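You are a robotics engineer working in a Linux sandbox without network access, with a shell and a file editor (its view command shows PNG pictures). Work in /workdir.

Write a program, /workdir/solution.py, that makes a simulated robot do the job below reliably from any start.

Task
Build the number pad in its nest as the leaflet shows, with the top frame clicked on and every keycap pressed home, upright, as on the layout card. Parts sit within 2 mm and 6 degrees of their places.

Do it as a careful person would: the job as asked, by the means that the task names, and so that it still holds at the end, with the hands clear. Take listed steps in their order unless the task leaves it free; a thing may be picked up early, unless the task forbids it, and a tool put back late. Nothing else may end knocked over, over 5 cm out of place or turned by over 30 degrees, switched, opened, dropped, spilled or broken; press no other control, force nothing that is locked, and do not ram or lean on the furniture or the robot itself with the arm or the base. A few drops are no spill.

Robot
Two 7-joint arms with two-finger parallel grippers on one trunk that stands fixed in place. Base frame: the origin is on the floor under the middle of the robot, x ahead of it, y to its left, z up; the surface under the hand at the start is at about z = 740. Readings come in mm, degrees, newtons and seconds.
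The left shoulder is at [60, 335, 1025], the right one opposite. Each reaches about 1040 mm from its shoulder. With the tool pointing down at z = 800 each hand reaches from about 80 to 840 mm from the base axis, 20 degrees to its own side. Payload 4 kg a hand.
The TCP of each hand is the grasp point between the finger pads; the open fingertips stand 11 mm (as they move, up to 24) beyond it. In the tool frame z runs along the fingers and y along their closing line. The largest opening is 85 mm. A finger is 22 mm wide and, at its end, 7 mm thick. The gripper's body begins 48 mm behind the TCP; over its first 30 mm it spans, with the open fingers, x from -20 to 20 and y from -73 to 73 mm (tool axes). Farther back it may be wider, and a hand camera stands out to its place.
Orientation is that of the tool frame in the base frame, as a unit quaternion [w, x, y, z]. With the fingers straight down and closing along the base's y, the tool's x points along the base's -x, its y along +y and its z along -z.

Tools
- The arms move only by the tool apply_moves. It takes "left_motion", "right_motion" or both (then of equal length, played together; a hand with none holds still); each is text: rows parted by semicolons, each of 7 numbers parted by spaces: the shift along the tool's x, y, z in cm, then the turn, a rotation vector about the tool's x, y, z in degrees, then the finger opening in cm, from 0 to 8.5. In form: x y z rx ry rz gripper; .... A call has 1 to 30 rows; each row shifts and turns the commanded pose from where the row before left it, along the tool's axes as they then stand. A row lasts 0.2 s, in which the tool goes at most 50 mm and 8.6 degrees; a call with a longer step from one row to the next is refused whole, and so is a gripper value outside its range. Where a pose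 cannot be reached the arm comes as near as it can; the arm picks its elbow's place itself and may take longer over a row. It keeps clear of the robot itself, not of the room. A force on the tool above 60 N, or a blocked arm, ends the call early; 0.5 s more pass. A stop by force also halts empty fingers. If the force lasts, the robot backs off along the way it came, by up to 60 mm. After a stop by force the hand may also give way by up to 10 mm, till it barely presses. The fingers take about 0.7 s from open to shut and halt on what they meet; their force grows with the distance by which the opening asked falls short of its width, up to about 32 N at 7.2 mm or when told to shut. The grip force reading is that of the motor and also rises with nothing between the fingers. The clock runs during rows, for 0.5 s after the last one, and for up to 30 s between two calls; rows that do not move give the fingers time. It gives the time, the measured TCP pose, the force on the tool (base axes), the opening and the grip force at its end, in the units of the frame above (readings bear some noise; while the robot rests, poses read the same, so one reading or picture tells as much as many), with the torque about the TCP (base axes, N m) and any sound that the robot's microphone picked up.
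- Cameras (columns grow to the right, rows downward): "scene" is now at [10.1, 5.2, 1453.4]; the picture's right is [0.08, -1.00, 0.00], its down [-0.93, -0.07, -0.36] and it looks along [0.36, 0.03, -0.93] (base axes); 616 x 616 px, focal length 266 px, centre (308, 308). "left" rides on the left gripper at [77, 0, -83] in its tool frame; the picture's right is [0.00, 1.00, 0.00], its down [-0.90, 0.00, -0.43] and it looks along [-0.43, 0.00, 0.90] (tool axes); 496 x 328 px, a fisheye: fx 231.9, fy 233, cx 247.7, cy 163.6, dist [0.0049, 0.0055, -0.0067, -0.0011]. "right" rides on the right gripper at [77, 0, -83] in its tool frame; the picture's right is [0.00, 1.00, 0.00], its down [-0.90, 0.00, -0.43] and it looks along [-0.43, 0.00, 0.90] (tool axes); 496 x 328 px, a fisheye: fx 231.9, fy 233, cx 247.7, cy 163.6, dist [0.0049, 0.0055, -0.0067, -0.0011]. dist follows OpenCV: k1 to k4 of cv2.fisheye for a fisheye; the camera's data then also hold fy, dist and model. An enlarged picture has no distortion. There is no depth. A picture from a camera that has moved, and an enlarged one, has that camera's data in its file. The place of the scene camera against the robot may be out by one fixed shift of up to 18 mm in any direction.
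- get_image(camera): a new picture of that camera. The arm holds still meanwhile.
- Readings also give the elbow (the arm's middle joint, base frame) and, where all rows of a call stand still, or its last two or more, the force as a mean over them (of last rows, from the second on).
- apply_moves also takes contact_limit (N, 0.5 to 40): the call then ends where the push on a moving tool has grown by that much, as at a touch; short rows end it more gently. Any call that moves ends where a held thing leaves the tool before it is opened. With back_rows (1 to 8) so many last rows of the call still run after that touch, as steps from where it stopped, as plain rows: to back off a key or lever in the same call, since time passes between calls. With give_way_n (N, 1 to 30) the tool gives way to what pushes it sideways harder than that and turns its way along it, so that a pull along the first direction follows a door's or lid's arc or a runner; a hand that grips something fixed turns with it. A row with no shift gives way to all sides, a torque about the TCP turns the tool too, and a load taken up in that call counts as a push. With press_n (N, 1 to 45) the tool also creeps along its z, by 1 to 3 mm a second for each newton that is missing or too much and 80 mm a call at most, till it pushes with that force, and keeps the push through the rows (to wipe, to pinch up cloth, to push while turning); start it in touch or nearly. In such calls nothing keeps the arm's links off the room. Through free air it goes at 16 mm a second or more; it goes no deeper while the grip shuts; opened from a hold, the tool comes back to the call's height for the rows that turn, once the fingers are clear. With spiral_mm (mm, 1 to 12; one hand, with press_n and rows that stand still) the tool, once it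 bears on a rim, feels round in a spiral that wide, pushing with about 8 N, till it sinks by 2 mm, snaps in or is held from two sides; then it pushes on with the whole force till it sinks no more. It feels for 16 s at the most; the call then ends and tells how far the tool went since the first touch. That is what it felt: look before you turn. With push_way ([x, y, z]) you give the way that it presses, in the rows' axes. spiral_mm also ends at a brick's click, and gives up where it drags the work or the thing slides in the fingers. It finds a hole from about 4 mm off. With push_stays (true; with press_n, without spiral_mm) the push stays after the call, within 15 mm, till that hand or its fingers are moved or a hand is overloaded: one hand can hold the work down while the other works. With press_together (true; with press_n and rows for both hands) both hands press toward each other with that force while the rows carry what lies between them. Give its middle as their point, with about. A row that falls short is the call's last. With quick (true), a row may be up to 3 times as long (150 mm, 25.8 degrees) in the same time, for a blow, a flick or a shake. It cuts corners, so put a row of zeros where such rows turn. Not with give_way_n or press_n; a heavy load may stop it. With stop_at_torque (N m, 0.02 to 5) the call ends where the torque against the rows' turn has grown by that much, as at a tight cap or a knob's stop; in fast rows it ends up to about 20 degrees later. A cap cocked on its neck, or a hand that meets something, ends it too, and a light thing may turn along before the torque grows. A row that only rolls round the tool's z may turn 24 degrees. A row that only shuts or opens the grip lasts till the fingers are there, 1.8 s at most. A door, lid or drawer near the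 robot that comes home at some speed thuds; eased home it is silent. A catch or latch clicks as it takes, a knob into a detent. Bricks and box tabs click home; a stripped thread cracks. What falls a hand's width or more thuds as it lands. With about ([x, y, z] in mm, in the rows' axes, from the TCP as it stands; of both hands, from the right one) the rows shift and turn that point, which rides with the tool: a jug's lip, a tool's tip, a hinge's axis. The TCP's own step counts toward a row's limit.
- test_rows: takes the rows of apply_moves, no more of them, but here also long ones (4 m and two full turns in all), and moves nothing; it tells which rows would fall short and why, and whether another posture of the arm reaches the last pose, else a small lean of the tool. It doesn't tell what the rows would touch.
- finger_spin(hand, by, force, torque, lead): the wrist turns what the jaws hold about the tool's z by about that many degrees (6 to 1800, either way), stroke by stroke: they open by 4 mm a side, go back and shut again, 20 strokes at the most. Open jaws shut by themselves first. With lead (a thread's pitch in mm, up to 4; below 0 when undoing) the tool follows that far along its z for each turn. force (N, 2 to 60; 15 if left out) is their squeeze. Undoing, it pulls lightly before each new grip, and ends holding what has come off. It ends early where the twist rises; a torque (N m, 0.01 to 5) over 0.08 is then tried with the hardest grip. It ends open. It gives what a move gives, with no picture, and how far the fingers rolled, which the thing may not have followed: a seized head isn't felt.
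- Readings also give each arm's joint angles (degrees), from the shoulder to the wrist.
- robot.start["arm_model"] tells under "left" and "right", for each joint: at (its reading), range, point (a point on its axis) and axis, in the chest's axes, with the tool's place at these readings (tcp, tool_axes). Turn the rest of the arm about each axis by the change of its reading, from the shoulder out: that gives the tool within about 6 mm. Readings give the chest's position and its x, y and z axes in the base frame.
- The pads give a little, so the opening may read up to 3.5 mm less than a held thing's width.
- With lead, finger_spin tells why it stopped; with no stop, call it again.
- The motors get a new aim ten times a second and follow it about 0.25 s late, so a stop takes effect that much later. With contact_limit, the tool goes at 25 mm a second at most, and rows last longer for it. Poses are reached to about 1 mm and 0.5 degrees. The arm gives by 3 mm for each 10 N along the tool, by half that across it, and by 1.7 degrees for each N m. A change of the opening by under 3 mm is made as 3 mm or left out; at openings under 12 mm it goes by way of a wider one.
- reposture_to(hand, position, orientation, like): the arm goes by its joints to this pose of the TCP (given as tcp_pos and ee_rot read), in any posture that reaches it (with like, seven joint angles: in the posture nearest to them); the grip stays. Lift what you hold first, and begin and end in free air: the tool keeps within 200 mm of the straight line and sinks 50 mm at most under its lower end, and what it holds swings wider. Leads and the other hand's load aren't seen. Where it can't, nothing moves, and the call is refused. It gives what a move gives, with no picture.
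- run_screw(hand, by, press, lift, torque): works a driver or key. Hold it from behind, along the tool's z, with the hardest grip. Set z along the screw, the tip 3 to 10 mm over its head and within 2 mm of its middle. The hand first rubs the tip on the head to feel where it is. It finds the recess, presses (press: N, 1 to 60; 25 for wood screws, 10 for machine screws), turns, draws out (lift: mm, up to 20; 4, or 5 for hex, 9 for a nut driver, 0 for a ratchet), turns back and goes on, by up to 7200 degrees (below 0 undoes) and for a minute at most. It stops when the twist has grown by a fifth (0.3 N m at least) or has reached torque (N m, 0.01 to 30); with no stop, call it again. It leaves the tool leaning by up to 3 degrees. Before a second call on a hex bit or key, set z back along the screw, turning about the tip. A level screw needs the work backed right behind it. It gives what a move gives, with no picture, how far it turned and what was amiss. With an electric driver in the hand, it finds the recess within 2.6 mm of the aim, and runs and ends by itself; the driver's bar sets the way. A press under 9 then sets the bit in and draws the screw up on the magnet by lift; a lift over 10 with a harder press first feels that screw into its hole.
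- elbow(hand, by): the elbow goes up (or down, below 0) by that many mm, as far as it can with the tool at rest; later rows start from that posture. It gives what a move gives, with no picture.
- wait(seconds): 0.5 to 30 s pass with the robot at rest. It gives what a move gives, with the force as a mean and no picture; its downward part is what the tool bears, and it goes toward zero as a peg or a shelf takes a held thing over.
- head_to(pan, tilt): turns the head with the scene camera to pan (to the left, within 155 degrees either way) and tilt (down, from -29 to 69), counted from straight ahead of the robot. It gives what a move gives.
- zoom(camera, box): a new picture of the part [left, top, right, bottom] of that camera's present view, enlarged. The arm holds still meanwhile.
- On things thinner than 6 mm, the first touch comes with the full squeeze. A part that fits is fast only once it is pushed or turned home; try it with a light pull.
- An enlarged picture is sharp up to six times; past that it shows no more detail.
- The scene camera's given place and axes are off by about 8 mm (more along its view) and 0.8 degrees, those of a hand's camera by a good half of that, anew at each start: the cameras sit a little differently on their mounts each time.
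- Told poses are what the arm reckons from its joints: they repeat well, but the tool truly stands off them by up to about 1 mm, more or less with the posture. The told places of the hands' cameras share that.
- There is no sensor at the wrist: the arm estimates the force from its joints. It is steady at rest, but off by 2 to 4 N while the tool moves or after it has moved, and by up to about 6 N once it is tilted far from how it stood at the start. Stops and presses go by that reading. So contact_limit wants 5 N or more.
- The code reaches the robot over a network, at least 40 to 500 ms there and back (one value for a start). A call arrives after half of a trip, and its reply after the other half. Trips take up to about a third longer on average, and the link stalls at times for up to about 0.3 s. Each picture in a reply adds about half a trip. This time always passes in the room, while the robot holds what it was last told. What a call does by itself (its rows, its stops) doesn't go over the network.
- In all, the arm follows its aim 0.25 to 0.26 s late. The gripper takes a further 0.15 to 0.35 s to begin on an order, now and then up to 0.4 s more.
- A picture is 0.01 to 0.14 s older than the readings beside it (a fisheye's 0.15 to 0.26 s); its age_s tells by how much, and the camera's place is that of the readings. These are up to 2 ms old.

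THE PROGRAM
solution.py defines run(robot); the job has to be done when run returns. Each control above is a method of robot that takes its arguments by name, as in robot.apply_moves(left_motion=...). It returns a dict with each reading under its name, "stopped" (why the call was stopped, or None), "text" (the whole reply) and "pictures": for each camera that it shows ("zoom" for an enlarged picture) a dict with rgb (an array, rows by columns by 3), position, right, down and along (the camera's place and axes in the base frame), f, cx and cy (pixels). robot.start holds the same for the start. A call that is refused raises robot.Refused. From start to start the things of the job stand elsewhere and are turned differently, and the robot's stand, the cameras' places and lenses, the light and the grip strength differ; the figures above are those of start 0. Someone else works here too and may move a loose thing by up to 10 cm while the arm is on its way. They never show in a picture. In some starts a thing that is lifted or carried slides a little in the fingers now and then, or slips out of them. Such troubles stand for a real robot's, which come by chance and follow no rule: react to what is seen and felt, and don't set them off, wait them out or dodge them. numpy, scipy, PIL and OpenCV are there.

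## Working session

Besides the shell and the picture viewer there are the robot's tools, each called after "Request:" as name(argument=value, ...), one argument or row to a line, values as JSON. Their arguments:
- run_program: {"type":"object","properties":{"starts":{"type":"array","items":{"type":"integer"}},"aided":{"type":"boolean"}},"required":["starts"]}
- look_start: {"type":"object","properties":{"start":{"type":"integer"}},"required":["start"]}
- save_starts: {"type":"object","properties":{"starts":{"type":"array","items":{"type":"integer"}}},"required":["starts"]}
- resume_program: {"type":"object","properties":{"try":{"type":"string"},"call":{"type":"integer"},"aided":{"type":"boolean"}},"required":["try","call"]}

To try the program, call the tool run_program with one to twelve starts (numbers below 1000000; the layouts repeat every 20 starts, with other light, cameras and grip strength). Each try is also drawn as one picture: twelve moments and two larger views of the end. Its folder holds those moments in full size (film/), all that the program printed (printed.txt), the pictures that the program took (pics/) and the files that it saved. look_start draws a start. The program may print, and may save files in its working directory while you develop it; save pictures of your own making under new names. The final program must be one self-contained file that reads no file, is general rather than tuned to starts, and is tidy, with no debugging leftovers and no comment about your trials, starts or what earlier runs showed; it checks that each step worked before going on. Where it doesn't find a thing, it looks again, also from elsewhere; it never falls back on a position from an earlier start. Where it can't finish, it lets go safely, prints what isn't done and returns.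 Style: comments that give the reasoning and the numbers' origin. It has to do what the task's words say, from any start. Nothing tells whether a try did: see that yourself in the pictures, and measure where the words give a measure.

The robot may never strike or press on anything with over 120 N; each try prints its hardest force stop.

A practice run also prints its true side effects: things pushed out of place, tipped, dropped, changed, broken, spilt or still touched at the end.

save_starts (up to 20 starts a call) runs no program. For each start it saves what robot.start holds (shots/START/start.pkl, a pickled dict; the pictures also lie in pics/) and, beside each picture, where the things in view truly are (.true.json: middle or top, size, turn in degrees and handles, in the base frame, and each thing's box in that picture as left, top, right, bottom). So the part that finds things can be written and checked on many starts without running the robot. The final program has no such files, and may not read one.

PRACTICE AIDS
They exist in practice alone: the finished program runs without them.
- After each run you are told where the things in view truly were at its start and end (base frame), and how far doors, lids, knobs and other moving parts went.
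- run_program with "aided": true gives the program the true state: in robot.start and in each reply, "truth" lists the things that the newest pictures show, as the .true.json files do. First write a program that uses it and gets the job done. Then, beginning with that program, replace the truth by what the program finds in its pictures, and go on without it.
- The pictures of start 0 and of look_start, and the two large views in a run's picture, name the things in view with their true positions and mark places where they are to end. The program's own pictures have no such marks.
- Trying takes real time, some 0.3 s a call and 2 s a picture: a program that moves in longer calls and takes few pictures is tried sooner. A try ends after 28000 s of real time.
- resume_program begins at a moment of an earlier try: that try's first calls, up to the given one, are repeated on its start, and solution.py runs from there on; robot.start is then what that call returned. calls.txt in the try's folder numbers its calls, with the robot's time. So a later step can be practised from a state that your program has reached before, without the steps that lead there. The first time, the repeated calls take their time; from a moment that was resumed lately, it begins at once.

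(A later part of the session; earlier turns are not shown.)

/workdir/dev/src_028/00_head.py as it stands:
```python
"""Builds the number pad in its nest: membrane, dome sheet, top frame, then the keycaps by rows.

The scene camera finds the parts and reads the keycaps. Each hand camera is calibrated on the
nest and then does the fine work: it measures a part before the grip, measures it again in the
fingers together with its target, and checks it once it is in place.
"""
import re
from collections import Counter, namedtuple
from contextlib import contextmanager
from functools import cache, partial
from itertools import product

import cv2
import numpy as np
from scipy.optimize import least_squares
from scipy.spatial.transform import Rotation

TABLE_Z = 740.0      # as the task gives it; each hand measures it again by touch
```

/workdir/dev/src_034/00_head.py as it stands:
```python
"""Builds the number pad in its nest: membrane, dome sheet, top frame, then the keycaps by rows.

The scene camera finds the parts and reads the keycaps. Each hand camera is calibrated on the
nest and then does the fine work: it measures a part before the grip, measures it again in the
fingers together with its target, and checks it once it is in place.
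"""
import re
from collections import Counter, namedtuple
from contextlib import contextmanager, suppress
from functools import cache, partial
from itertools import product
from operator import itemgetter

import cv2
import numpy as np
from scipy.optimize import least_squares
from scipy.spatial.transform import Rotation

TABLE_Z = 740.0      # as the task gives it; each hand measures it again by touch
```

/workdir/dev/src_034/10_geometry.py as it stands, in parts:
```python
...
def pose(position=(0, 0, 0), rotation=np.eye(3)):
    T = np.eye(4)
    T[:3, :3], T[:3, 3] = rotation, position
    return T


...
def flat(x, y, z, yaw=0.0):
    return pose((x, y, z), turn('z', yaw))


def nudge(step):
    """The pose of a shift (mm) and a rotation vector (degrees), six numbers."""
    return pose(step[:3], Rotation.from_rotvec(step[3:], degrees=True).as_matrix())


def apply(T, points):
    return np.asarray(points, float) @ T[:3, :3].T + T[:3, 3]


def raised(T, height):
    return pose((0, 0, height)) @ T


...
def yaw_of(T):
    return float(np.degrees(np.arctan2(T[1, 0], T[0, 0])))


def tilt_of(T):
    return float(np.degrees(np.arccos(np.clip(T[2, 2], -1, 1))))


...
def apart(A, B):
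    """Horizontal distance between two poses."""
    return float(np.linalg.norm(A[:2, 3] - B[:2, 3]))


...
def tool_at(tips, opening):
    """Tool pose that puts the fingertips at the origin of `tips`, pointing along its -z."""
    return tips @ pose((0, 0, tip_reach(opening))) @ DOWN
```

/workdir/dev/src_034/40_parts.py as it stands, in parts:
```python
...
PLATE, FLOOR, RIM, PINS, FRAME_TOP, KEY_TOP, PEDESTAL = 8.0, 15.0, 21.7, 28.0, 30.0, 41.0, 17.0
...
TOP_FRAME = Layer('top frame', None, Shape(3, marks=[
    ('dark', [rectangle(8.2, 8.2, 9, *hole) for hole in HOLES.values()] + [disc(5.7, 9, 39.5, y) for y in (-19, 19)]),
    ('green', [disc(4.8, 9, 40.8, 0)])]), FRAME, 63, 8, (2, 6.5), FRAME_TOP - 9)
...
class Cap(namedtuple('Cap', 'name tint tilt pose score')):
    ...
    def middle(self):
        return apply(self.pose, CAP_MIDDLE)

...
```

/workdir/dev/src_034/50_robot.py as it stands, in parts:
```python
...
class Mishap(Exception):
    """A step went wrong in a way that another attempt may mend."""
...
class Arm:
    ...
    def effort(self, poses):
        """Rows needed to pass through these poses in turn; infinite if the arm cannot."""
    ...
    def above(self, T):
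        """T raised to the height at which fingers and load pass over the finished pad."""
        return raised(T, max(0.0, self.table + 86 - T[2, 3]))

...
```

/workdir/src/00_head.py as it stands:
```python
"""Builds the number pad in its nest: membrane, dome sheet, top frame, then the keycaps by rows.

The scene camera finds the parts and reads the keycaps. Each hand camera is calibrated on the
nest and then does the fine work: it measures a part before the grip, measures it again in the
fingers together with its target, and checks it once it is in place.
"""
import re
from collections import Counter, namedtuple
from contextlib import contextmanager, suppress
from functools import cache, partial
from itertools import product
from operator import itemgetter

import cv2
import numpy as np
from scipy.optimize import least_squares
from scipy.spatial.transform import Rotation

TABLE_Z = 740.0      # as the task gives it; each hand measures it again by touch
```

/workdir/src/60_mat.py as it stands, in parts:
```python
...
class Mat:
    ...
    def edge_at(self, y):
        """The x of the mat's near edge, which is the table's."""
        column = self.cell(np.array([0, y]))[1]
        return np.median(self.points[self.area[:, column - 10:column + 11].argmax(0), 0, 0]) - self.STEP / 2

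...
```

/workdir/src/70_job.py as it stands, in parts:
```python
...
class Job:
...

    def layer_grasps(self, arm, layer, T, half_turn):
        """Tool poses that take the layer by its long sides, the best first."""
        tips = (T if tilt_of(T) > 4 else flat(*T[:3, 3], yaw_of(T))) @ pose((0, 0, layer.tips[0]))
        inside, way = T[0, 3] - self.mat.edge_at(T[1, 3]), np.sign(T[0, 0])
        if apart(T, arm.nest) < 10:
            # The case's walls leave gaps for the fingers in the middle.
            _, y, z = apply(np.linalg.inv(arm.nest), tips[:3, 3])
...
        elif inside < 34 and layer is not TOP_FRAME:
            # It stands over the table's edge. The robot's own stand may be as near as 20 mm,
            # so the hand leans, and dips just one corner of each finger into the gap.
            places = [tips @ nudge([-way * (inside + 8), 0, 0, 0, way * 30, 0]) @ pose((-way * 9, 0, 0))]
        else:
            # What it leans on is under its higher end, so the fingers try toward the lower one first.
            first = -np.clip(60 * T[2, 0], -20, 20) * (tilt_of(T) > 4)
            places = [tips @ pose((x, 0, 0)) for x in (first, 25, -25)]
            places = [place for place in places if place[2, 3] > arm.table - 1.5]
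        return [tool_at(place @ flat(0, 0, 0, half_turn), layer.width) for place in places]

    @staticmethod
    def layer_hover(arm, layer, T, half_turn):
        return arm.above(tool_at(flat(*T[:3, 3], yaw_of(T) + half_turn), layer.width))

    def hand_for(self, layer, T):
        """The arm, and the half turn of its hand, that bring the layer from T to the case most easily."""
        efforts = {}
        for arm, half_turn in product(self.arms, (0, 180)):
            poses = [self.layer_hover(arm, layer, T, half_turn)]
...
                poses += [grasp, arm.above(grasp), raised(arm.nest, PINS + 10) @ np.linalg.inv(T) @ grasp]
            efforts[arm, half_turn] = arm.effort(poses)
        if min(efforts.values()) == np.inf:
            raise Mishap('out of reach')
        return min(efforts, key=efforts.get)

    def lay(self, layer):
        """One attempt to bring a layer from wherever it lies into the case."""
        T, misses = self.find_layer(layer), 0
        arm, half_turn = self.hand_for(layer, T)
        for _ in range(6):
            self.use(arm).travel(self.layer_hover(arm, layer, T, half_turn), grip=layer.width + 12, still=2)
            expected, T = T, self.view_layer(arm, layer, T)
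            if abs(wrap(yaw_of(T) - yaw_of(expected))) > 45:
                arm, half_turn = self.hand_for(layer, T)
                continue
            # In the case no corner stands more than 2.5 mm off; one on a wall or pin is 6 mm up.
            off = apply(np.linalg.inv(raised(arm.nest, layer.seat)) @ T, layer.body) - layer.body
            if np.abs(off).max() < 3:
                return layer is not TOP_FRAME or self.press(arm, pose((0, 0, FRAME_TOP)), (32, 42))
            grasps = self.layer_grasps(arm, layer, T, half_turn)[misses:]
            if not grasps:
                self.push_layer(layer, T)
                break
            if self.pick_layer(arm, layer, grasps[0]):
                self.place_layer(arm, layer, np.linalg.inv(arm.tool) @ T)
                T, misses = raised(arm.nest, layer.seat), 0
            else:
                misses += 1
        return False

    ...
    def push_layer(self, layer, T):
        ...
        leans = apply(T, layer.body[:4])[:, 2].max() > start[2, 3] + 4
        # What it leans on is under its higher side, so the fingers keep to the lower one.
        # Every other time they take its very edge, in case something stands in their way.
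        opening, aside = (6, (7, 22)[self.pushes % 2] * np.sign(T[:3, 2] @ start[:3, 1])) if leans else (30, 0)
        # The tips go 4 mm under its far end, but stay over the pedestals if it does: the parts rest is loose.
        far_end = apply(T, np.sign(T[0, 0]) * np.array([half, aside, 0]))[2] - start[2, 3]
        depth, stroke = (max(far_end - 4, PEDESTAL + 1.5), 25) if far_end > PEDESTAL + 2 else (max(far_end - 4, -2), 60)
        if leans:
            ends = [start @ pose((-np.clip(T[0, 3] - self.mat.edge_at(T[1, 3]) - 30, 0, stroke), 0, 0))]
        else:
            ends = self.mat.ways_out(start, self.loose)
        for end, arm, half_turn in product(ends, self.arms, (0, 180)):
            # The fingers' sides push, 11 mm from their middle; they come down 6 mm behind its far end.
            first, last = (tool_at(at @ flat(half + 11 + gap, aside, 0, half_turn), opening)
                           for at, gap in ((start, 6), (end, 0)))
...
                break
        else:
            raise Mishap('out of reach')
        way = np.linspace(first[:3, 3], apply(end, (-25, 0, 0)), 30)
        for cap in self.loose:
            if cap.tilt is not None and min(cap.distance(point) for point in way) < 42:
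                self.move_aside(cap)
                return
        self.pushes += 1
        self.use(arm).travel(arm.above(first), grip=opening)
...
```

Request:
run_program(
  starts=[43,60,50,55,64,61],
  aided=true,
)

```text
start 43: the program ran to its end; ended at 444 s after 319 calls; force stops 0; side effects: none; picture: runs/035_start43/film.png
truly, at the start (base frame, mm): green membrane middle [576.0, 240.0, 757.0], turned -81.0 degrees; blue dome sheet middle [590.0, 153.0, 759.0], turned -81.0 degrees; top frame middle [563.0, 327.0, 761.0], turned -81.0 degrees; seven keycap middle [623.0, -132.0, 749.0], turned 145.0 degrees; eight keycap middle [342.0, -336.0, 749.0], turned 143.0 degrees; nine keycap middle [478.0, 94.0, 749.0], turned -180.0 degrees; four keycap middle [574.0, -125.0, 749.0], turned 12.0 degrees; five keycap middle [480.0, -376.0, 749.0], turned -135.0 degrees; six keycap middle [433.0, 100.0, 749.0], turned 34.0 degrees; one keycap middle [347.0, -279.0, 749.0], turned 93.0 degrees; two keycap middle [370.0, 37.0, 749.0], turned -118.0 degrees; three keycap middle [620.0, -184.0, 749.0], turned 134.0 degrees; zero keycap middle [618.0, 44.0, 749.0], turned 65.0 degrees; delete keycap middle [395.0, -23.0, 749.0], turned 1.0 degrees; enter keycap middle [621.0, -7.0, 749.0], turned -150.0 degrees; parts rest middle [576.0, 240.0, 748.0], turned -81.0 degrees
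truly, at the end (base frame, mm): green membrane middle [510.0, -26.0, 755.0], turned -90.0 degrees; blue dome sheet middle [511.0, -25.0, 758.0], turned -90.0 degrees; top frame middle [511.0, -25.0, 766.0], turned -90.0 degrees; seven keycap middle [623.0, -132.0, 749.0], turned 145.0 degrees; eight keycap middle [342.0, -336.0, 749.0], turned 143.0 degrees; nine keycap middle [395.0, -225.0, 749.0], turned -162.0 degrees; four keycap middle [574.0, -125.0, 749.0], turned 12.0 degrees; five keycap middle [480.0, -376.0, 749.0], turned -135.0 degrees; six keycap middle [636.0, -300.0, 749.0], turned 93.0 degrees; one keycap middle [347.0, -279.0, 749.0], turned 93.0 degrees; two keycap middle [370.0, 37.0, 749.0], turned -118.0 degrees; three keycap middle [620.0, -184.0, 749.0], turned 134.0 degrees; zero keycap middle [403.0, -158.0, 749.0], turned 117.0 degrees; delete keycap middle [395.0, -23.0, 749.0], turned 1.0 degrees; enter keycap middle [621.0, -7.0, 749.0], turned -150.0 degrees; blue plug middle [359.0, 577.0, 746.0], turned -180.0 degrees
the green membrane: it is not in the fingers
the green membrane: not where it was
the green membrane: it is not in the fingers
the green membrane: not where it was
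the blue dome sheet: it is not in the fingers
the blue dome sheet: not where it was
the top frame: it is not in the fingers
the top frame: not where it was
Stopped: end of test
Not done: 7, 8, 9, 4, 5, 6, 1, 2, 3, 0, DEL, ENT

start 60: the program ran to its end; ended at 508 s after 323 calls; force stops 0; side effects: none; picture: runs/035_start60/film.png
truly, at the start (base frame, mm): green membrane middle [378.0, 255.0, 757.0], turned -73.0 degrees; blue dome sheet middle [404.0, 170.0, 759.0], turned -73.0 degrees; top frame middle [353.0, 339.0, 761.0], turned -73.0 degrees; seven keycap middle [306.0, -148.0, 749.0], turned -71.0 degrees; eight keycap middle [347.0, -62.0, 749.0], turned 72.0 degrees; nine keycap middle [508.0, 66.0, 749.0], turned 140.0 degrees; four keycap middle [277.0, -225.0, 749.0], turned -160.0 degrees; five keycap middle [299.0, -2.0, 749.0], turned 108.0 degrees; six keycap middle [508.0, -312.0, 749.0], turned 91.0 degrees; one keycap middle [553.0, -93.0, 749.0], turned 171.0 degrees; two keycap middle [540.0, -145.0, 749.0], turned 114.0 degrees; three keycap middle [500.0, -171.0, 749.0], turned 121.0 degrees; zero keycap middle [497.0, 111.0, 749.0], turned -83.0 degrees; delete keycap middle [326.0, -352.0, 749.0], turned -156.0 degrees; enter keycap middle [285.0, -352.0, 749.0], turned -146.0 degrees; key layout card middle [704.0, -240.0, 873.0], turned -70.0 degrees
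truly, at the end (base frame, mm): green membrane middle [410.0, 25.0, 755.0], turned -90.0 degrees; blue dome sheet middle [411.0, 24.0, 758.0], turned -90.0 degrees; top frame middle [410.0, 25.0, 766.0], turned -90.0 degrees; seven keycap middle [306.0, -148.0, 749.0], turned -71.0 degrees; eight keycap middle [347.0, -62.0, 749.0], turned 72.0 degrees; nine keycap middle [508.0, 66.0, 749.0], turned 140.0 degrees; four keycap middle [277.0, -225.0, 749.0], turned -160.0 degrees; five keycap middle [299.0, -2.0, 749.0], turned 108.0 degrees; six keycap middle [508.0, -312.0, 749.0], turned 91.0 degrees; one keycap middle [553.0, -93.0, 749.0], turned 171.0 degrees; two keycap middle [540.0, -145.0, 749.0], turned 114.0 degrees; three keycap middle [500.0, -171.0, 749.0], turned 121.0 degrees; zero keycap middle [530.0, -231.0, 749.0], turned -77.0 degrees; delete keycap middle [326.0, -352.0, 749.0], turned -156.0 degrees; enter keycap middle [285.0, -352.0, 749.0], turned -146.0 degrees; blue dome box middle [375.0, -570.0, 748.0], turned -90.0 degrees
the green membrane: it is not in the fingers
the green membrane: not where it was
the blue dome sheet: it is not in the fingers
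the blue dome sheet: not where it was
the blue dome sheet: it is not in the fingers
the top frame: it is not in the fingers
Stopped: end of test
Not done: 7, 8, 9, 4, 5, 6, 1, 2, 3, 0, DEL, ENT

start 50: the program ran to its end; ended at 210 s after 155 calls; force stops 0; side effects: none; picture: runs/035_start50/film.png
truly, at the start (base frame, mm): green membrane middle [358.0, 264.0, 757.0], turned -67.0 degrees; blue dome sheet middle [392.0, 183.0, 759.0], turned -67.0 degrees; top frame middle [324.0, 345.0, 761.0], turned -67.0 degrees; seven keycap middle [558.0, -216.0, 749.0], turned -69.0 degrees; eight keycap middle [364.0, -204.0, 749.0], turned -94.0 degrees; nine keycap middle [331.0, -88.0, 749.0], turned -148.0 degrees; four keycap middle [645.0, -101.0, 749.0], turned -119.0 degrees; five keycap middle [535.0, -65.0, 749.0], turned -147.0 degrees; six keycap middle [470.0, -77.0, 749.0], turned 159.0 degrees; one keycap middle [305.0, -35.0, 749.0], turned -105.0 degrees; two keycap middle [333.0, -237.0, 749.0], turned -40.0 degrees; three keycap middle [521.0, -322.0, 749.0], turned -26.0 degrees; zero keycap middle [585.0, 13.0, 749.0], turned 172.0 degrees; delete keycap middle [517.0, 155.0, 749.0], turned -54.0 degrees; enter keycap middle [446.0, -326.0, 749.0], turned 98.0 degrees; key layout card middle [700.0, -245.0, 873.0], turned -102.0 degrees
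truly, at the end (base frame, mm): green membrane middle [460.0, 25.0, 755.0], turned -90.0 degrees; blue dome sheet middle [461.0, 24.0, 758.0], turned -90.0 degrees; top frame middle [460.0, 25.0, 766.0], turned -90.0 degrees; seven keycap middle [558.0, -216.0, 749.0], turned -69.0 degrees; eight keycap middle [364.0, -204.0, 749.0], turned -94.0 degrees; nine keycap middle [331.0, -88.0, 749.0], turned -148.0 degrees; four keycap middle [645.0, -101.0, 749.0], turned -119.0 degrees; five keycap middle [535.0, -65.0, 749.0], turned -147.0 degrees; six keycap middle [470.0, -77.0, 749.0], turned 159.0 degrees; one keycap middle [305.0, -35.0, 749.0], turned -105.0 degrees; two keycap middle [333.0, -237.0, 749.0], turned -40.0 degrees; three keycap middle [521.0, -322.0, 749.0], turned -26.0 degrees; zero keycap middle [585.0, 13.0, 749.0], turned 172.0 degrees; delete keycap middle [517.0, 155.0, 749.0], turned -54.0 degrees; enter keycap middle [446.0, -326.0, 749.0], turned 98.0 degrees; blue dome box middle [425.0, -570.0, 748.0], turned -90.0 degrees
the green membrane: it is not in the fingers
the green membrane: not where it was
the blue dome sheet: it is not in the fingers
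the blue dome sheet: not where it was
the blue dome sheet: it is not in the fingers
the top frame: it is not in the fingers
the top frame: not where it was
Stopped: end of test
Not done: 7, 8, 9, 4, 5, 6, 1, 2, 3, 0, DEL, ENT

start 55: the program ran to its end; ended at 397 s after 275 calls; force stops 0; side effects: none; picture: runs/035_start55/film.png
truly, at the start (base frame, mm): green membrane middle [426.0, 238.0, 757.0], turned -115.0 degrees; blue dome sheet middle [388.0, 158.0, 759.0], turned -115.0 degrees; top frame middle [463.0, 318.0, 761.0], turned -115.0 degrees; seven keycap middle [502.0, -162.0, 749.0], turned -122.0 degrees; eight keycap middle [271.0, -243.0, 749.0], turned -178.0 degrees; nine keycap middle [518.0, -364.0, 749.0], turned -50.0 degrees; four keycap middle [497.0, -59.0, 748.0], turned 166.0 degrees; five keycap middle [277.0, -320.0, 749.0], turned 39.0 degrees; six keycap middle [220.0, 96.0, 749.0], turned -161.0 degrees; one keycap middle [547.0, 31.0, 749.0], turned 108.0 degrees; two keycap middle [235.0, -127.0, 749.0], turned -156.0 degrees; three keycap middle [474.0, 62.0, 749.0], turned -116.0 degrees; zero keycap middle [517.0, -216.0, 749.0], turned 143.0 degrees; delete keycap middle [570.0, -81.0, 749.0], turned -95.0 degrees; enter keycap middle [552.0, -126.0, 749.0], turned -105.0 degrees; key layout card middle [664.0, -315.0, 873.0], turned -84.0 degrees
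truly, at the end (base frame, mm): green membrane middle [411.0, -25.0, 755.0], turned -90.0 degrees; blue dome sheet middle [411.0, -26.0, 758.0], turned -89.0 degrees; top frame middle [410.0, -25.0, 766.0], turned -90.0 degrees; seven keycap middle [502.0, -162.0, 749.0], turned -122.0 degrees; eight keycap middle [271.0, -243.0, 749.0], turned -178.0 degrees; nine keycap middle [518.0, -364.0, 749.0], turned -50.0 degrees; four keycap middle [497.0, -59.0, 748.0], turned 166.0 degrees; five keycap middle [277.0, -320.0, 749.0], turned 39.0 degrees; six keycap middle [220.0, 96.0, 749.0], turned -161.0 degrees; one keycap middle [547.0, 31.0, 749.0], turned 108.0 degrees; two keycap middle [235.0, -127.0, 749.0], turned -156.0 degrees; three keycap middle [293.0, -181.0, 749.0], turned -102.0 degrees; zero keycap middle [517.0, -216.0, 749.0], turned 143.0 degrees; delete keycap middle [570.0, -81.0, 749.0], turned -95.0 degrees; enter keycap middle [552.0, -126.0, 749.0], turned -105.0 degrees; yellow plug middle [353.0, 612.0, 746.0], turned -180.0 degrees
the green membrane: it is not in the fingers
the green membrane: not where it was
the blue dome sheet: it is not in the fingers
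the blue dome sheet: not where it was
the top frame: it is not in the fingers
the top frame: not where it was
Stopped: end of test
Not done: 7, 8, 9, 4, 5, 6, 1, 2, 3, 0, DEL, ENT

start 64: the program ran to its end; ended at 548 s after 333 calls; force stops 0; side effects: none; picture: runs/035_start64/film.png
truly, at the start (base frame, mm): green membrane middle [415.0, 297.0, 757.0], turned -78.0 degrees; blue dome sheet middle [432.0, 211.0, 759.0], turned -78.0 degrees; top frame middle [397.0, 383.0, 761.0], turned -78.0 degrees; seven keycap middle [536.0, -24.0, 749.0], turned 124.0 degrees; eight keycap middle [519.0, -262.0, 749.0], turned 39.0 degrees; nine keycap middle [585.0, -14.0, 749.0], turned 38.0 degrees; four keycap middle [265.0, -169.0, 749.0], turned -46.0 degrees; five keycap middle [239.0, 39.0, 749.0], turned 166.0 degrees; six keycap middle [243.0, 86.0, 749.0], turned -133.0 degrees; one keycap middle [402.0, -276.0, 749.0], turned 19.0 degrees; two keycap middle [214.0, -119.0, 749.0], turned 14.0 degrees; three keycap middle [307.0, 59.0, 749.0], turned 10.0 degrees; zero keycap middle [526.0, -111.0, 749.0], turned -33.0 degrees; delete keycap middle [250.0, -76.0, 749.0], turned 179.0 degrees; enter keycap middle [295.0, -302.0, 749.0], turned -127.0 degrees; key layout card middle [679.0, -183.0, 873.0], turned -102.0 degrees
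truly, at the end (base frame, mm): green membrane middle [409.0, 75.0, 755.0], turned -90.0 degrees; blue dome sheet middle [410.0, 75.0, 758.0], turned -90.0 degrees; top frame middle [336.0, 249.0, 753.0], turned -83.0 degrees; seven keycap middle [536.0, -24.0, 749.0], turned 124.0 degrees; eight keycap middle [519.0, -262.0, 749.0], turned 39.0 degrees; nine keycap middle [585.0, -14.0, 749.0], turned 38.0 degrees; four keycap middle [265.0, -169.0, 749.0], turned -46.0 degrees; five keycap middle [239.0, 39.0, 749.0], turned 166.0 degrees; six keycap middle [243.0, 86.0, 749.0], turned -133.0 degrees; one keycap middle [402.0, -276.0, 749.0], turned 19.0 degrees; two keycap middle [214.0, -119.0, 749.0], turned 14.0 degrees; three keycap middle [307.0, 59.0, 749.0], turned 10.0 degrees; zero keycap middle [526.0, -111.0, 749.0], turned -33.0 degrees; delete keycap middle [250.0, -76.0, 749.0], turned 179.0 degrees; enter keycap middle [295.0, -302.0, 749.0], turned -127.0 degrees; blue dome box middle [375.0, -520.0, 748.0], turned -90.0 degrees
the green membrane: it is not in the fingers
the green membrane: not where it was
the blue dome sheet: it is not in the fingers
the blue dome sheet: not where it was
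the top frame: it is not in the fingers
the top frame: not where it was
the top frame: out of reach
the top frame: out of reach
Stopped: gave up on the top frame
Not done: top frame, 7, 8, 9, 4, 5, 6, 1, 2, 3, 0, DEL, ENT

start 61: the program ran to its end; ended at 1413 s after 1208 calls; force stops 0; side effects: none; picture: runs/035_start61/film.png
truly, at the start (base frame, mm): green membrane middle [425.0, 309.0, 757.0], turned -66.0 degrees; blue dome sheet middle [461.0, 229.0, 759.0], turned -66.0 degrees; top frame middle [389.0, 389.0, 761.0], turned -66.0 degrees; seven keycap middle [310.0, 73.0, 749.0], turned -122.0 degrees; eight keycap middle [497.0, -45.0, 749.0], turned -29.0 degrees; nine keycap middle [288.0, 226.0, 749.0], turned 60.0 degrees; four keycap middle [448.0, -294.0, 749.0], turned -67.0 degrees; five keycap middle [522.0, 5.0, 749.0], turned 54.0 degrees; six keycap middle [272.0, 132.0, 749.0], turned 106.0 degrees; one keycap middle [360.0, -23.0, 749.0], turned -118.0 degrees; two keycap middle [539.0, 93.0, 749.0], turned 151.0 degrees; three keycap middle [285.0, -70.0, 749.0], turned 16.0 degrees; zero keycap middle [536.0, 44.0, 749.0], turned 71.0 degrees; delete keycap middle [319.0, -301.0, 749.0], turned -62.0 degrees; enter keycap middle [504.0, -199.0, 749.0], turned -56.0 degrees; leaflet middle [674.0, 167.0, 873.0], turned -89.0 degrees
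truly, at the end (base frame, mm): green membrane middle [409.0, 75.0, 755.0], turned -90.0 degrees; blue dome sheet middle [409.0, 75.0, 758.0], turned -90.0 degrees; top frame middle [377.0, 338.0, 756.0], turned -84.0 degrees; seven keycap middle [311.0, 60.0, 748.0], turned -137.0 degrees; eight keycap middle [497.0, -45.0, 749.0], turned -29.0 degrees; nine keycap middle [534.0, -121.0, 749.0], turned 46.0 degrees; four keycap middle [448.0, -294.0, 749.0], turned -67.0 degrees; five keycap middle [522.0, 5.0, 749.0], turned 54.0 degrees; six keycap middle [294.0, -137.0, 749.0], turned 72.0 degrees; one keycap middle [360.0, -23.0, 749.0], turned -118.0 degrees; two keycap middle [539.0, 93.0, 749.0], turned 151.0 degrees; three keycap middle [285.0, -70.0, 749.0], turned 16.0 degrees; zero keycap middle [536.0, 44.0, 749.0], turned 71.0 degrees; delete keycap middle [319.0, -301.0, 749.0], turned -62.0 degrees; enter keycap middle [504.0, -199.0, 749.0], turned -56.0 degrees; blue dome box middle [375.0, -520.0, 748.0], turned -90.0 degrees
the green membrane: it is not in the fingers
the green membrane: not where it was
the blue dome sheet: it is not in the fingers
the blue dome sheet: not where it was
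the blue dome sheet: it is not in the fingers
the blue dome sheet: not where it was
the top frame: it is not in the fingers
the top frame: not where it was
Stopped: gave up on the top frame
Not done: top frame, 7, 8, 9, 4, 5, 6, 1, 2, 3, 0, DEL, ENT
```

```bash
cd /workdir; for s in 64 61; do echo == $s; t=$(grep "CHAOS top" runs/035_start$s/log.txt | awk '{print $1}'); dev/lay.sh 035_start$s $t $(echo "$t+135" | bc) | cut -c1-130 | head -70; done
```

```text
== 64
== 61bash: bc: command not found
Traceback (most recent call last):
  File "<stdin>", line 2, in <module>
IndexError: list index out of range
bash: bc: command not found
Traceback (most recent call last):
  File "<stdin>", line 2, in <module>
IndexError: list index out of range
```

```bash
cd /workdir; for s in 64 61; do echo == $s; t=$(grep "CHAOS top" runs/035_start$s/log.txt | awk '{print int($1)}'); dev/lay.sh 035_start$s $t $((t+135)) | cut -c1-130 | head -60; done
```

```text
== 64
464.5 CHAOS top frame row 3 8 [-9.18 163.95 58.12]
470.9 PRINT the top frame: it is not in the fingers
   #54l 0.34 [378, 77, 750, -2, 2, -180]
475.0 PRINT the top frame: not where it was
   #55s 0.99 [394, 256, 754, -16, -2, 10]
   #56l 1.00 [396, 257, 753, -15, -1, 10]
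489.0 l lower<pick_layer [394.4, 265.0, 781.9] 10 74.8/0N F 1 -1 2 TOUCH
490.0 l set_grip<pick_la [394.5, 265.0, 782.0] 10 74.8/0N F 0 -1 2 
   #57l 1.00 [396, 255, 753, -15, -1, 10]
498.4 l lower<pick_layer [418.8, 266.7, 782.1] 10 74.8/0N F -2 -3 2 TOUCH
499.4 l set_grip<pick_la [418.9, 266.9, 782.1] 10 74.8/0N F -2 -3 2 
   #58l 1.00 [396, 254, 753, -15, -1, 10]
507.9 l lower<pick_layer [370.2, 257.6, 782.3] 10 74.8/0N F 0 -2 2 TOUCH
509.0 l set_grip<pick_la [370.2, 257.6, 782.3] 10 74.8/0N F 1 -2 1 
   #59l 1.00 [397, 251, 753, -15, -1, 10]
518.6 l lower<push_layer [461.4, 269.2, 771.2] 10 6.0/0N F 1 -2 -0 
522.5 l push_layer<lay<w [396.9, 257.7, 772.7] 10 6.0/0N F 1 -1 -0 
523.5 l push_layer<lay<w [401.0, 257.6, 776.5] 10 6.0/0N F 0 -2 0 
   #60s 0.98 [335, 248, 750, 0, -10, 8]
527.1 PRINT the top frame: out of reach
   #61s 0.99 [335, 248, 750, 0, -10, 8]
527.1 PRINT the top frame: out of reach
   #62s 0.98 [335, 248, 750, 0, -10, 8]
527.1 PRINT the top frame: out of reach
   #63s 0.99 [335, 248, 750, 0, -10, 8]
527.1 PRINT the top frame: out of reach
   #64s 0.98 [335, 248, 750, 0, -10, 8]
527.1 PRINT the top frame: out of reach
   #65s 0.98 [335, 248, 750, 0, -10, 8]
527.1 PRINT the top frame: out of reach
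   #66s 0.99 [335, 248, 750, 0, -10, 8]
527.1 PRINT the top frame: out of reach
   #67s 0.99 [335, 248, 750, 0, -10, 8]
527.1 PRINT the top frame: out of reach
   #68s 0.99 [335, 248, 750, 0, -10, 8]
527.1 PRINT the top frame: out of reach
   #69s 0.98 [335, 248, 750, 0, -10, 8]
527.1 PRINT the top frame: out of reach
   #70s 0.98 [335, 248, 750, 0, -10, 8]
527.1 PRINT the top frame: out of reach
   #71s 0.99 [335, 248, 750, 0, -10, 8]
527.1 PRINT the top frame: out of reach
   #72s 0.98 [335, 248, 750, 0, -10, 8]
527.1 PRINT the top frame: out of reach
   #73s 0.99 [335, 248, 750, 0, -10, 8]
527.1 PRINT the top frame: out of reach
   #74s 0.98 [335, 248, 750, 0, -10, 8]
527.1 PRINT the top frame: out of reach
   #75s 0.99 [335, 248, 750, 0, -10, 8]
527.1 PRINT the top frame: out of reach
   #76s 0.99 [335, 248, 750, 0, -10, 8]
527.1 PRINT the top frame: out of reach
   #77s 0.99 [335, 248, 750, 0, -10, 8]
527.1 PRINT the top frame: out of reach
   #78s 0.99 [335, 248, 750, 0, -10, 8]
527.1 PRINT the top frame: out of reach
   #79s 0.99 [335, 248, 750, 0, -10, 8]
527.1 PRINT the top frame: out of reach
   #80s 0.99 [335, 248, 750, 0, -10, 8]
527.1 PRINT the top frame: out of reach
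== 61
728.2 CHAOS top frame row 1 8 [-35.05 252.51 58.02]
733.9 PRINT the top frame: it is not in the fingers
   #100l 0.20 [389, 65, 757, -5, -1, -91]
737.2 PRINT the top frame: not where it was
   #101s 0.98 [375, 331, 755, -19, -2, 6]
   #102l 1.00 [376, 332, 756, -19, -1, 6]
749.0 l lower<pick_layer [375.4, 340.0, 781.1] 6 74.9/0N F -1 2 2 TOUCH
749.8 l set_grip<pick_la [375.5, 340.0, 781.2] 6 74.9/0N F -1 2 2 
   #103l 1.00 [376, 331, 756, -19, -1, 6]
757.0 l lower<pick_layer [399.3, 342.5, 781.4] 6 74.9/0N F -0 1 1 TOUCH
757.7 l set_grip<pick_la [399.5, 342.6, 781.4] 6 74.9/0N F -0 1 1 
   #104l 1.00 [376, 331, 755, -19, -1, 6]
765.0 l lower<pick_layer [349.7, 336.9, 781.2] 6 74.9/0N F -1 2 1 TOUCH
765.8 l set_grip<pick_la [349.9, 337.0, 781.3] 6 74.9/0N F -0 2 0 
   #105l 1.00 [376, 331, 756, -19, -1, 6]
769.1 PRINT the top frame: out of reach
   #106s 0.98 [375, 331, 755, -19, -2, 6]
   #107l 1.00 [376, 332, 756, -19, -1, 6]
778.7 l lower<pick_layer [375.7, 340.0, 780.9] 6 74.9/0N F 0 2 1 TOUCH
779.5 l set_grip<pick_la [375.7, 340.0, 781.0] 6 74.9/0N F 0 2 1 
   #108l 1.00 [376, 331, 755, -19, -1, 6]
786.7 l lower<pick_layer [398.9, 343.0, 781.0] 6 74.9/0N F 1 1 1 TOUCH
787.5 l set_grip<pick_la [399.0, 343.0, 781.0] 6 74.9/0N F 0 1 1 
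   #109l 1.00 [376, 331, 755, -19, -1, 6]
794.7 l lower<pick_layer [349.6, 336.7, 781.1] 6 74.9/0N F -0 1 0 TOUCH
795.5 l set_grip<pick_la [349.6, 336.7, 781.2] 6 74.9/0N F -0 1 0 
   #110l 1.00 [376, 331, 756, -19, -1, 6]
798.8 PRINT the top frame: out of reach
   #111s 0.96 [375, 330, 756, -19, -2, 6]
   #112l 1.00 [376, 331, 755, -19, -1, 6]
808.2 l lower<pick_layer [376.0, 339.9, 781.0] 6 74.9/0N F 1 2 1 TOUCH
809.0 l set_grip<pick_la [375.9, 340.0, 781.1] 6 74.9/0N F 1 2 1 
   #113l 1.00 [376, 332, 756, -19, -1, 6]
816.2 l lower<pick_layer [400.6, 343.5, 781.3] 6 74.9/0N F 0 2 -0 TOUCH
816.9 l set_grip<pick_la [400.5, 343.4, 781.4] 6 74.9/0N F 0 2 -0 
   #114l 1.00 [376, 331, 755, -19, -1, 6]
824.1 l lower<pick_layer [350.0, 337.4, 781.1] 6 74.9/0N F -1 3 -0 TOUCH
824.9 l set_grip<pick_la [350.1, 337.4, 781.1] 6 74.9/0N F -1 3 -0 
   #115l 1.00 [376, 331, 755, -19, -1, 6]
828.2 PRINT the top frame: out of reach
   #116s 0.98 [375, 331, 755, -19, -2, 6]
   #117l 1.00 [376, 331, 755, -19, -1, 6]
837.2 l lower<pick_layer [375.6, 340.2, 781.2] 6 74.9/1N F -1 2 -0 TOUCH
838.0 l set_grip<pick_la [375.6, 340.2, 781.2] 6 74.9/0N F -1 2 0 
   #118l 1.00 [376, 331, 756, -19, -1, 6]
845.3 l lower<pick_layer [400.0, 342.4, 780.8] 6 74.9/0N F -0 2 2 TOUCH
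846.1 l set_grip<pick_la [400.0, 342.5, 780.9] 6 74.9/0N F -0 2 2 
   #119l 1.00 [376, 331, 755, -19, -1, 6]
853.3 l lower<pick_layer [349.6, 338.3, 781.1] 6 74.9/0N F -1 1 1 TOUCH
854.0 l set_grip<pick_la [349.9, 338.3, 781.1] 6 74.9/0N F -1 1 1 
   #120l 1.00 [376, 331, 756, -19, -1, 6]
857.4 PRINT the top frame: out of reach
   #121s 0.97 [375, 331, 755, -19, -2, 6]
```

```bash
cd /workdir; python3 - <<'E'
p='src/70_job.py'; s=open(p).read()
old=s[s.index("    def layer_grasps(self"):s.index("    def lay(self, layer)")]
new='''    def layer_grasps(self, arm, layer, T, half_turn):
        """Tool poses in this arm's reach that take the layer by its long sides, the best first."""
        tips = (T if tilt_of(T) > 4 else flat(*T[:3, 3], yaw_of(T))) @ pose((0, 0, layer.tips[0]))
        inside, way = T[0, 3] - self.mat.edge_at(T[1, 3]), np.sign(T[0, 0])
        # Leaning outward, the hand gets nearer to the robot; it then grips with the fingers' corners.
        lean = nudge([0, 0, 0, 0, way * 30, 0]) @ pose((-way * 9, 0, 0))
        if apart(T, arm.nest) < 10:
            # The case's walls leave gaps for the fingers in the middle.
            _, y, z = apply(np.linalg.inv(arm.nest), tips[:3, 3])
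            places = [arm.nest @ pose((0, y, max(z, layer.seat + 0.5)))]
        elif inside < 34 and layer is not TOP_FRAME:
            # It stands over the table's edge. The corners fit between that and the robot's stand, 20 mm at the least.
            places = [tips @ pose((-way * (inside + 8), 0, 0)) @ lean]
        else:
            # What it leans on is under its higher end, so the fingers try toward the lower one first.
            places = [tips @ pose((x, 0, 0)) for x in (-np.clip(60 * tips[2, 0], -20, 20), 25, -25)]
            places = [place @ how for how in (np.eye(4), lean) for place in places if place[2, 3] > arm.table - 1.5]
        grasps = (tool_at(place @ flat(0, 0, 0, half_turn), layer.width) for place in places)
        return list(islice((grasp for grasp in grasps if arm.effort([arm.above(grasp), grasp]) < np.inf), 3))

    @staticmethod
    def layer_hover(arm, layer, T, half_turn):
        """Over the layer, but 290 mm from the shoulder at the least: the elbow folds no further."""
        way = (T[:3, 3] - arm.shoulder) * [1, 1, 0]
        place = T[:3, 3] + way * max(0, 290 / np.linalg.norm(way) - 1)
        return arm.above(tool_at(flat(*place, yaw_of(T) + half_turn), layer.width))

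    def hand_for(self, layer, T):
        """The arm, and the half turn of its hand, that bring the layer from T to the case most easily."""
        efforts = {}
        for arm, half_turn in product(self.arms, (0, 180)):
            poses = [self.layer_hover(arm, layer, T, half_turn)]
            for grasp in self.layer_grasps(arm, layer, T, half_turn)[:1]:
                poses += [grasp, arm.above(grasp), raised(arm.nest, PINS + 10) @ np.linalg.inv(T) @ grasp]
            # A hand that can only look at it comes last.
            efforts[arm, half_turn] = arm.effort(poses) + 1000 * (len(poses) == 1)
        if min(efforts.values()) == np.inf:
            raise Mishap('out of reach')
        return min(efforts, key=efforts.get)

'''
s=s.replace(old,new)
s=s.replace("""            if arm.effort([arm.above(first), first, last, *self.layer_grasps(arm, layer, end, half_turn)]) < np.inf:
                break
""","""            if (arm.effort([arm.above(first), first, last]) < np.inf
                    and (leans or self.layer_grasps(arm, layer, end, half_turn))):
                break
""")
s=s.replace("""            ends = [start @ pose((-np.clip(T[0, 3] - self.mat.edge_at(T[1, 3]) - 30, 0, stroke), 0, 0))]
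""","""            stroke = np.clip(T[0, 3] - self.mat.edge_at(T[1, 3]) - 30, 0, stroke)
            ends = [start @ pose((-share * stroke, 0, 0)) for share in (1, 0.5)]
""")
open(p,'w').write(s)
p='src/00_head.py'; s=open(p).read()
s=s.replace("from itertools import product","from itertools import islice, product"); open(p,'w').write(s)
E
awk 'length>120' src/*.py; ./build.sh dev dev/e9.py; python3 dev/p.py 2 500 035_start61 101 102; ls pics/a.png
```

```text
1789 solution.py
pics/a.png
```

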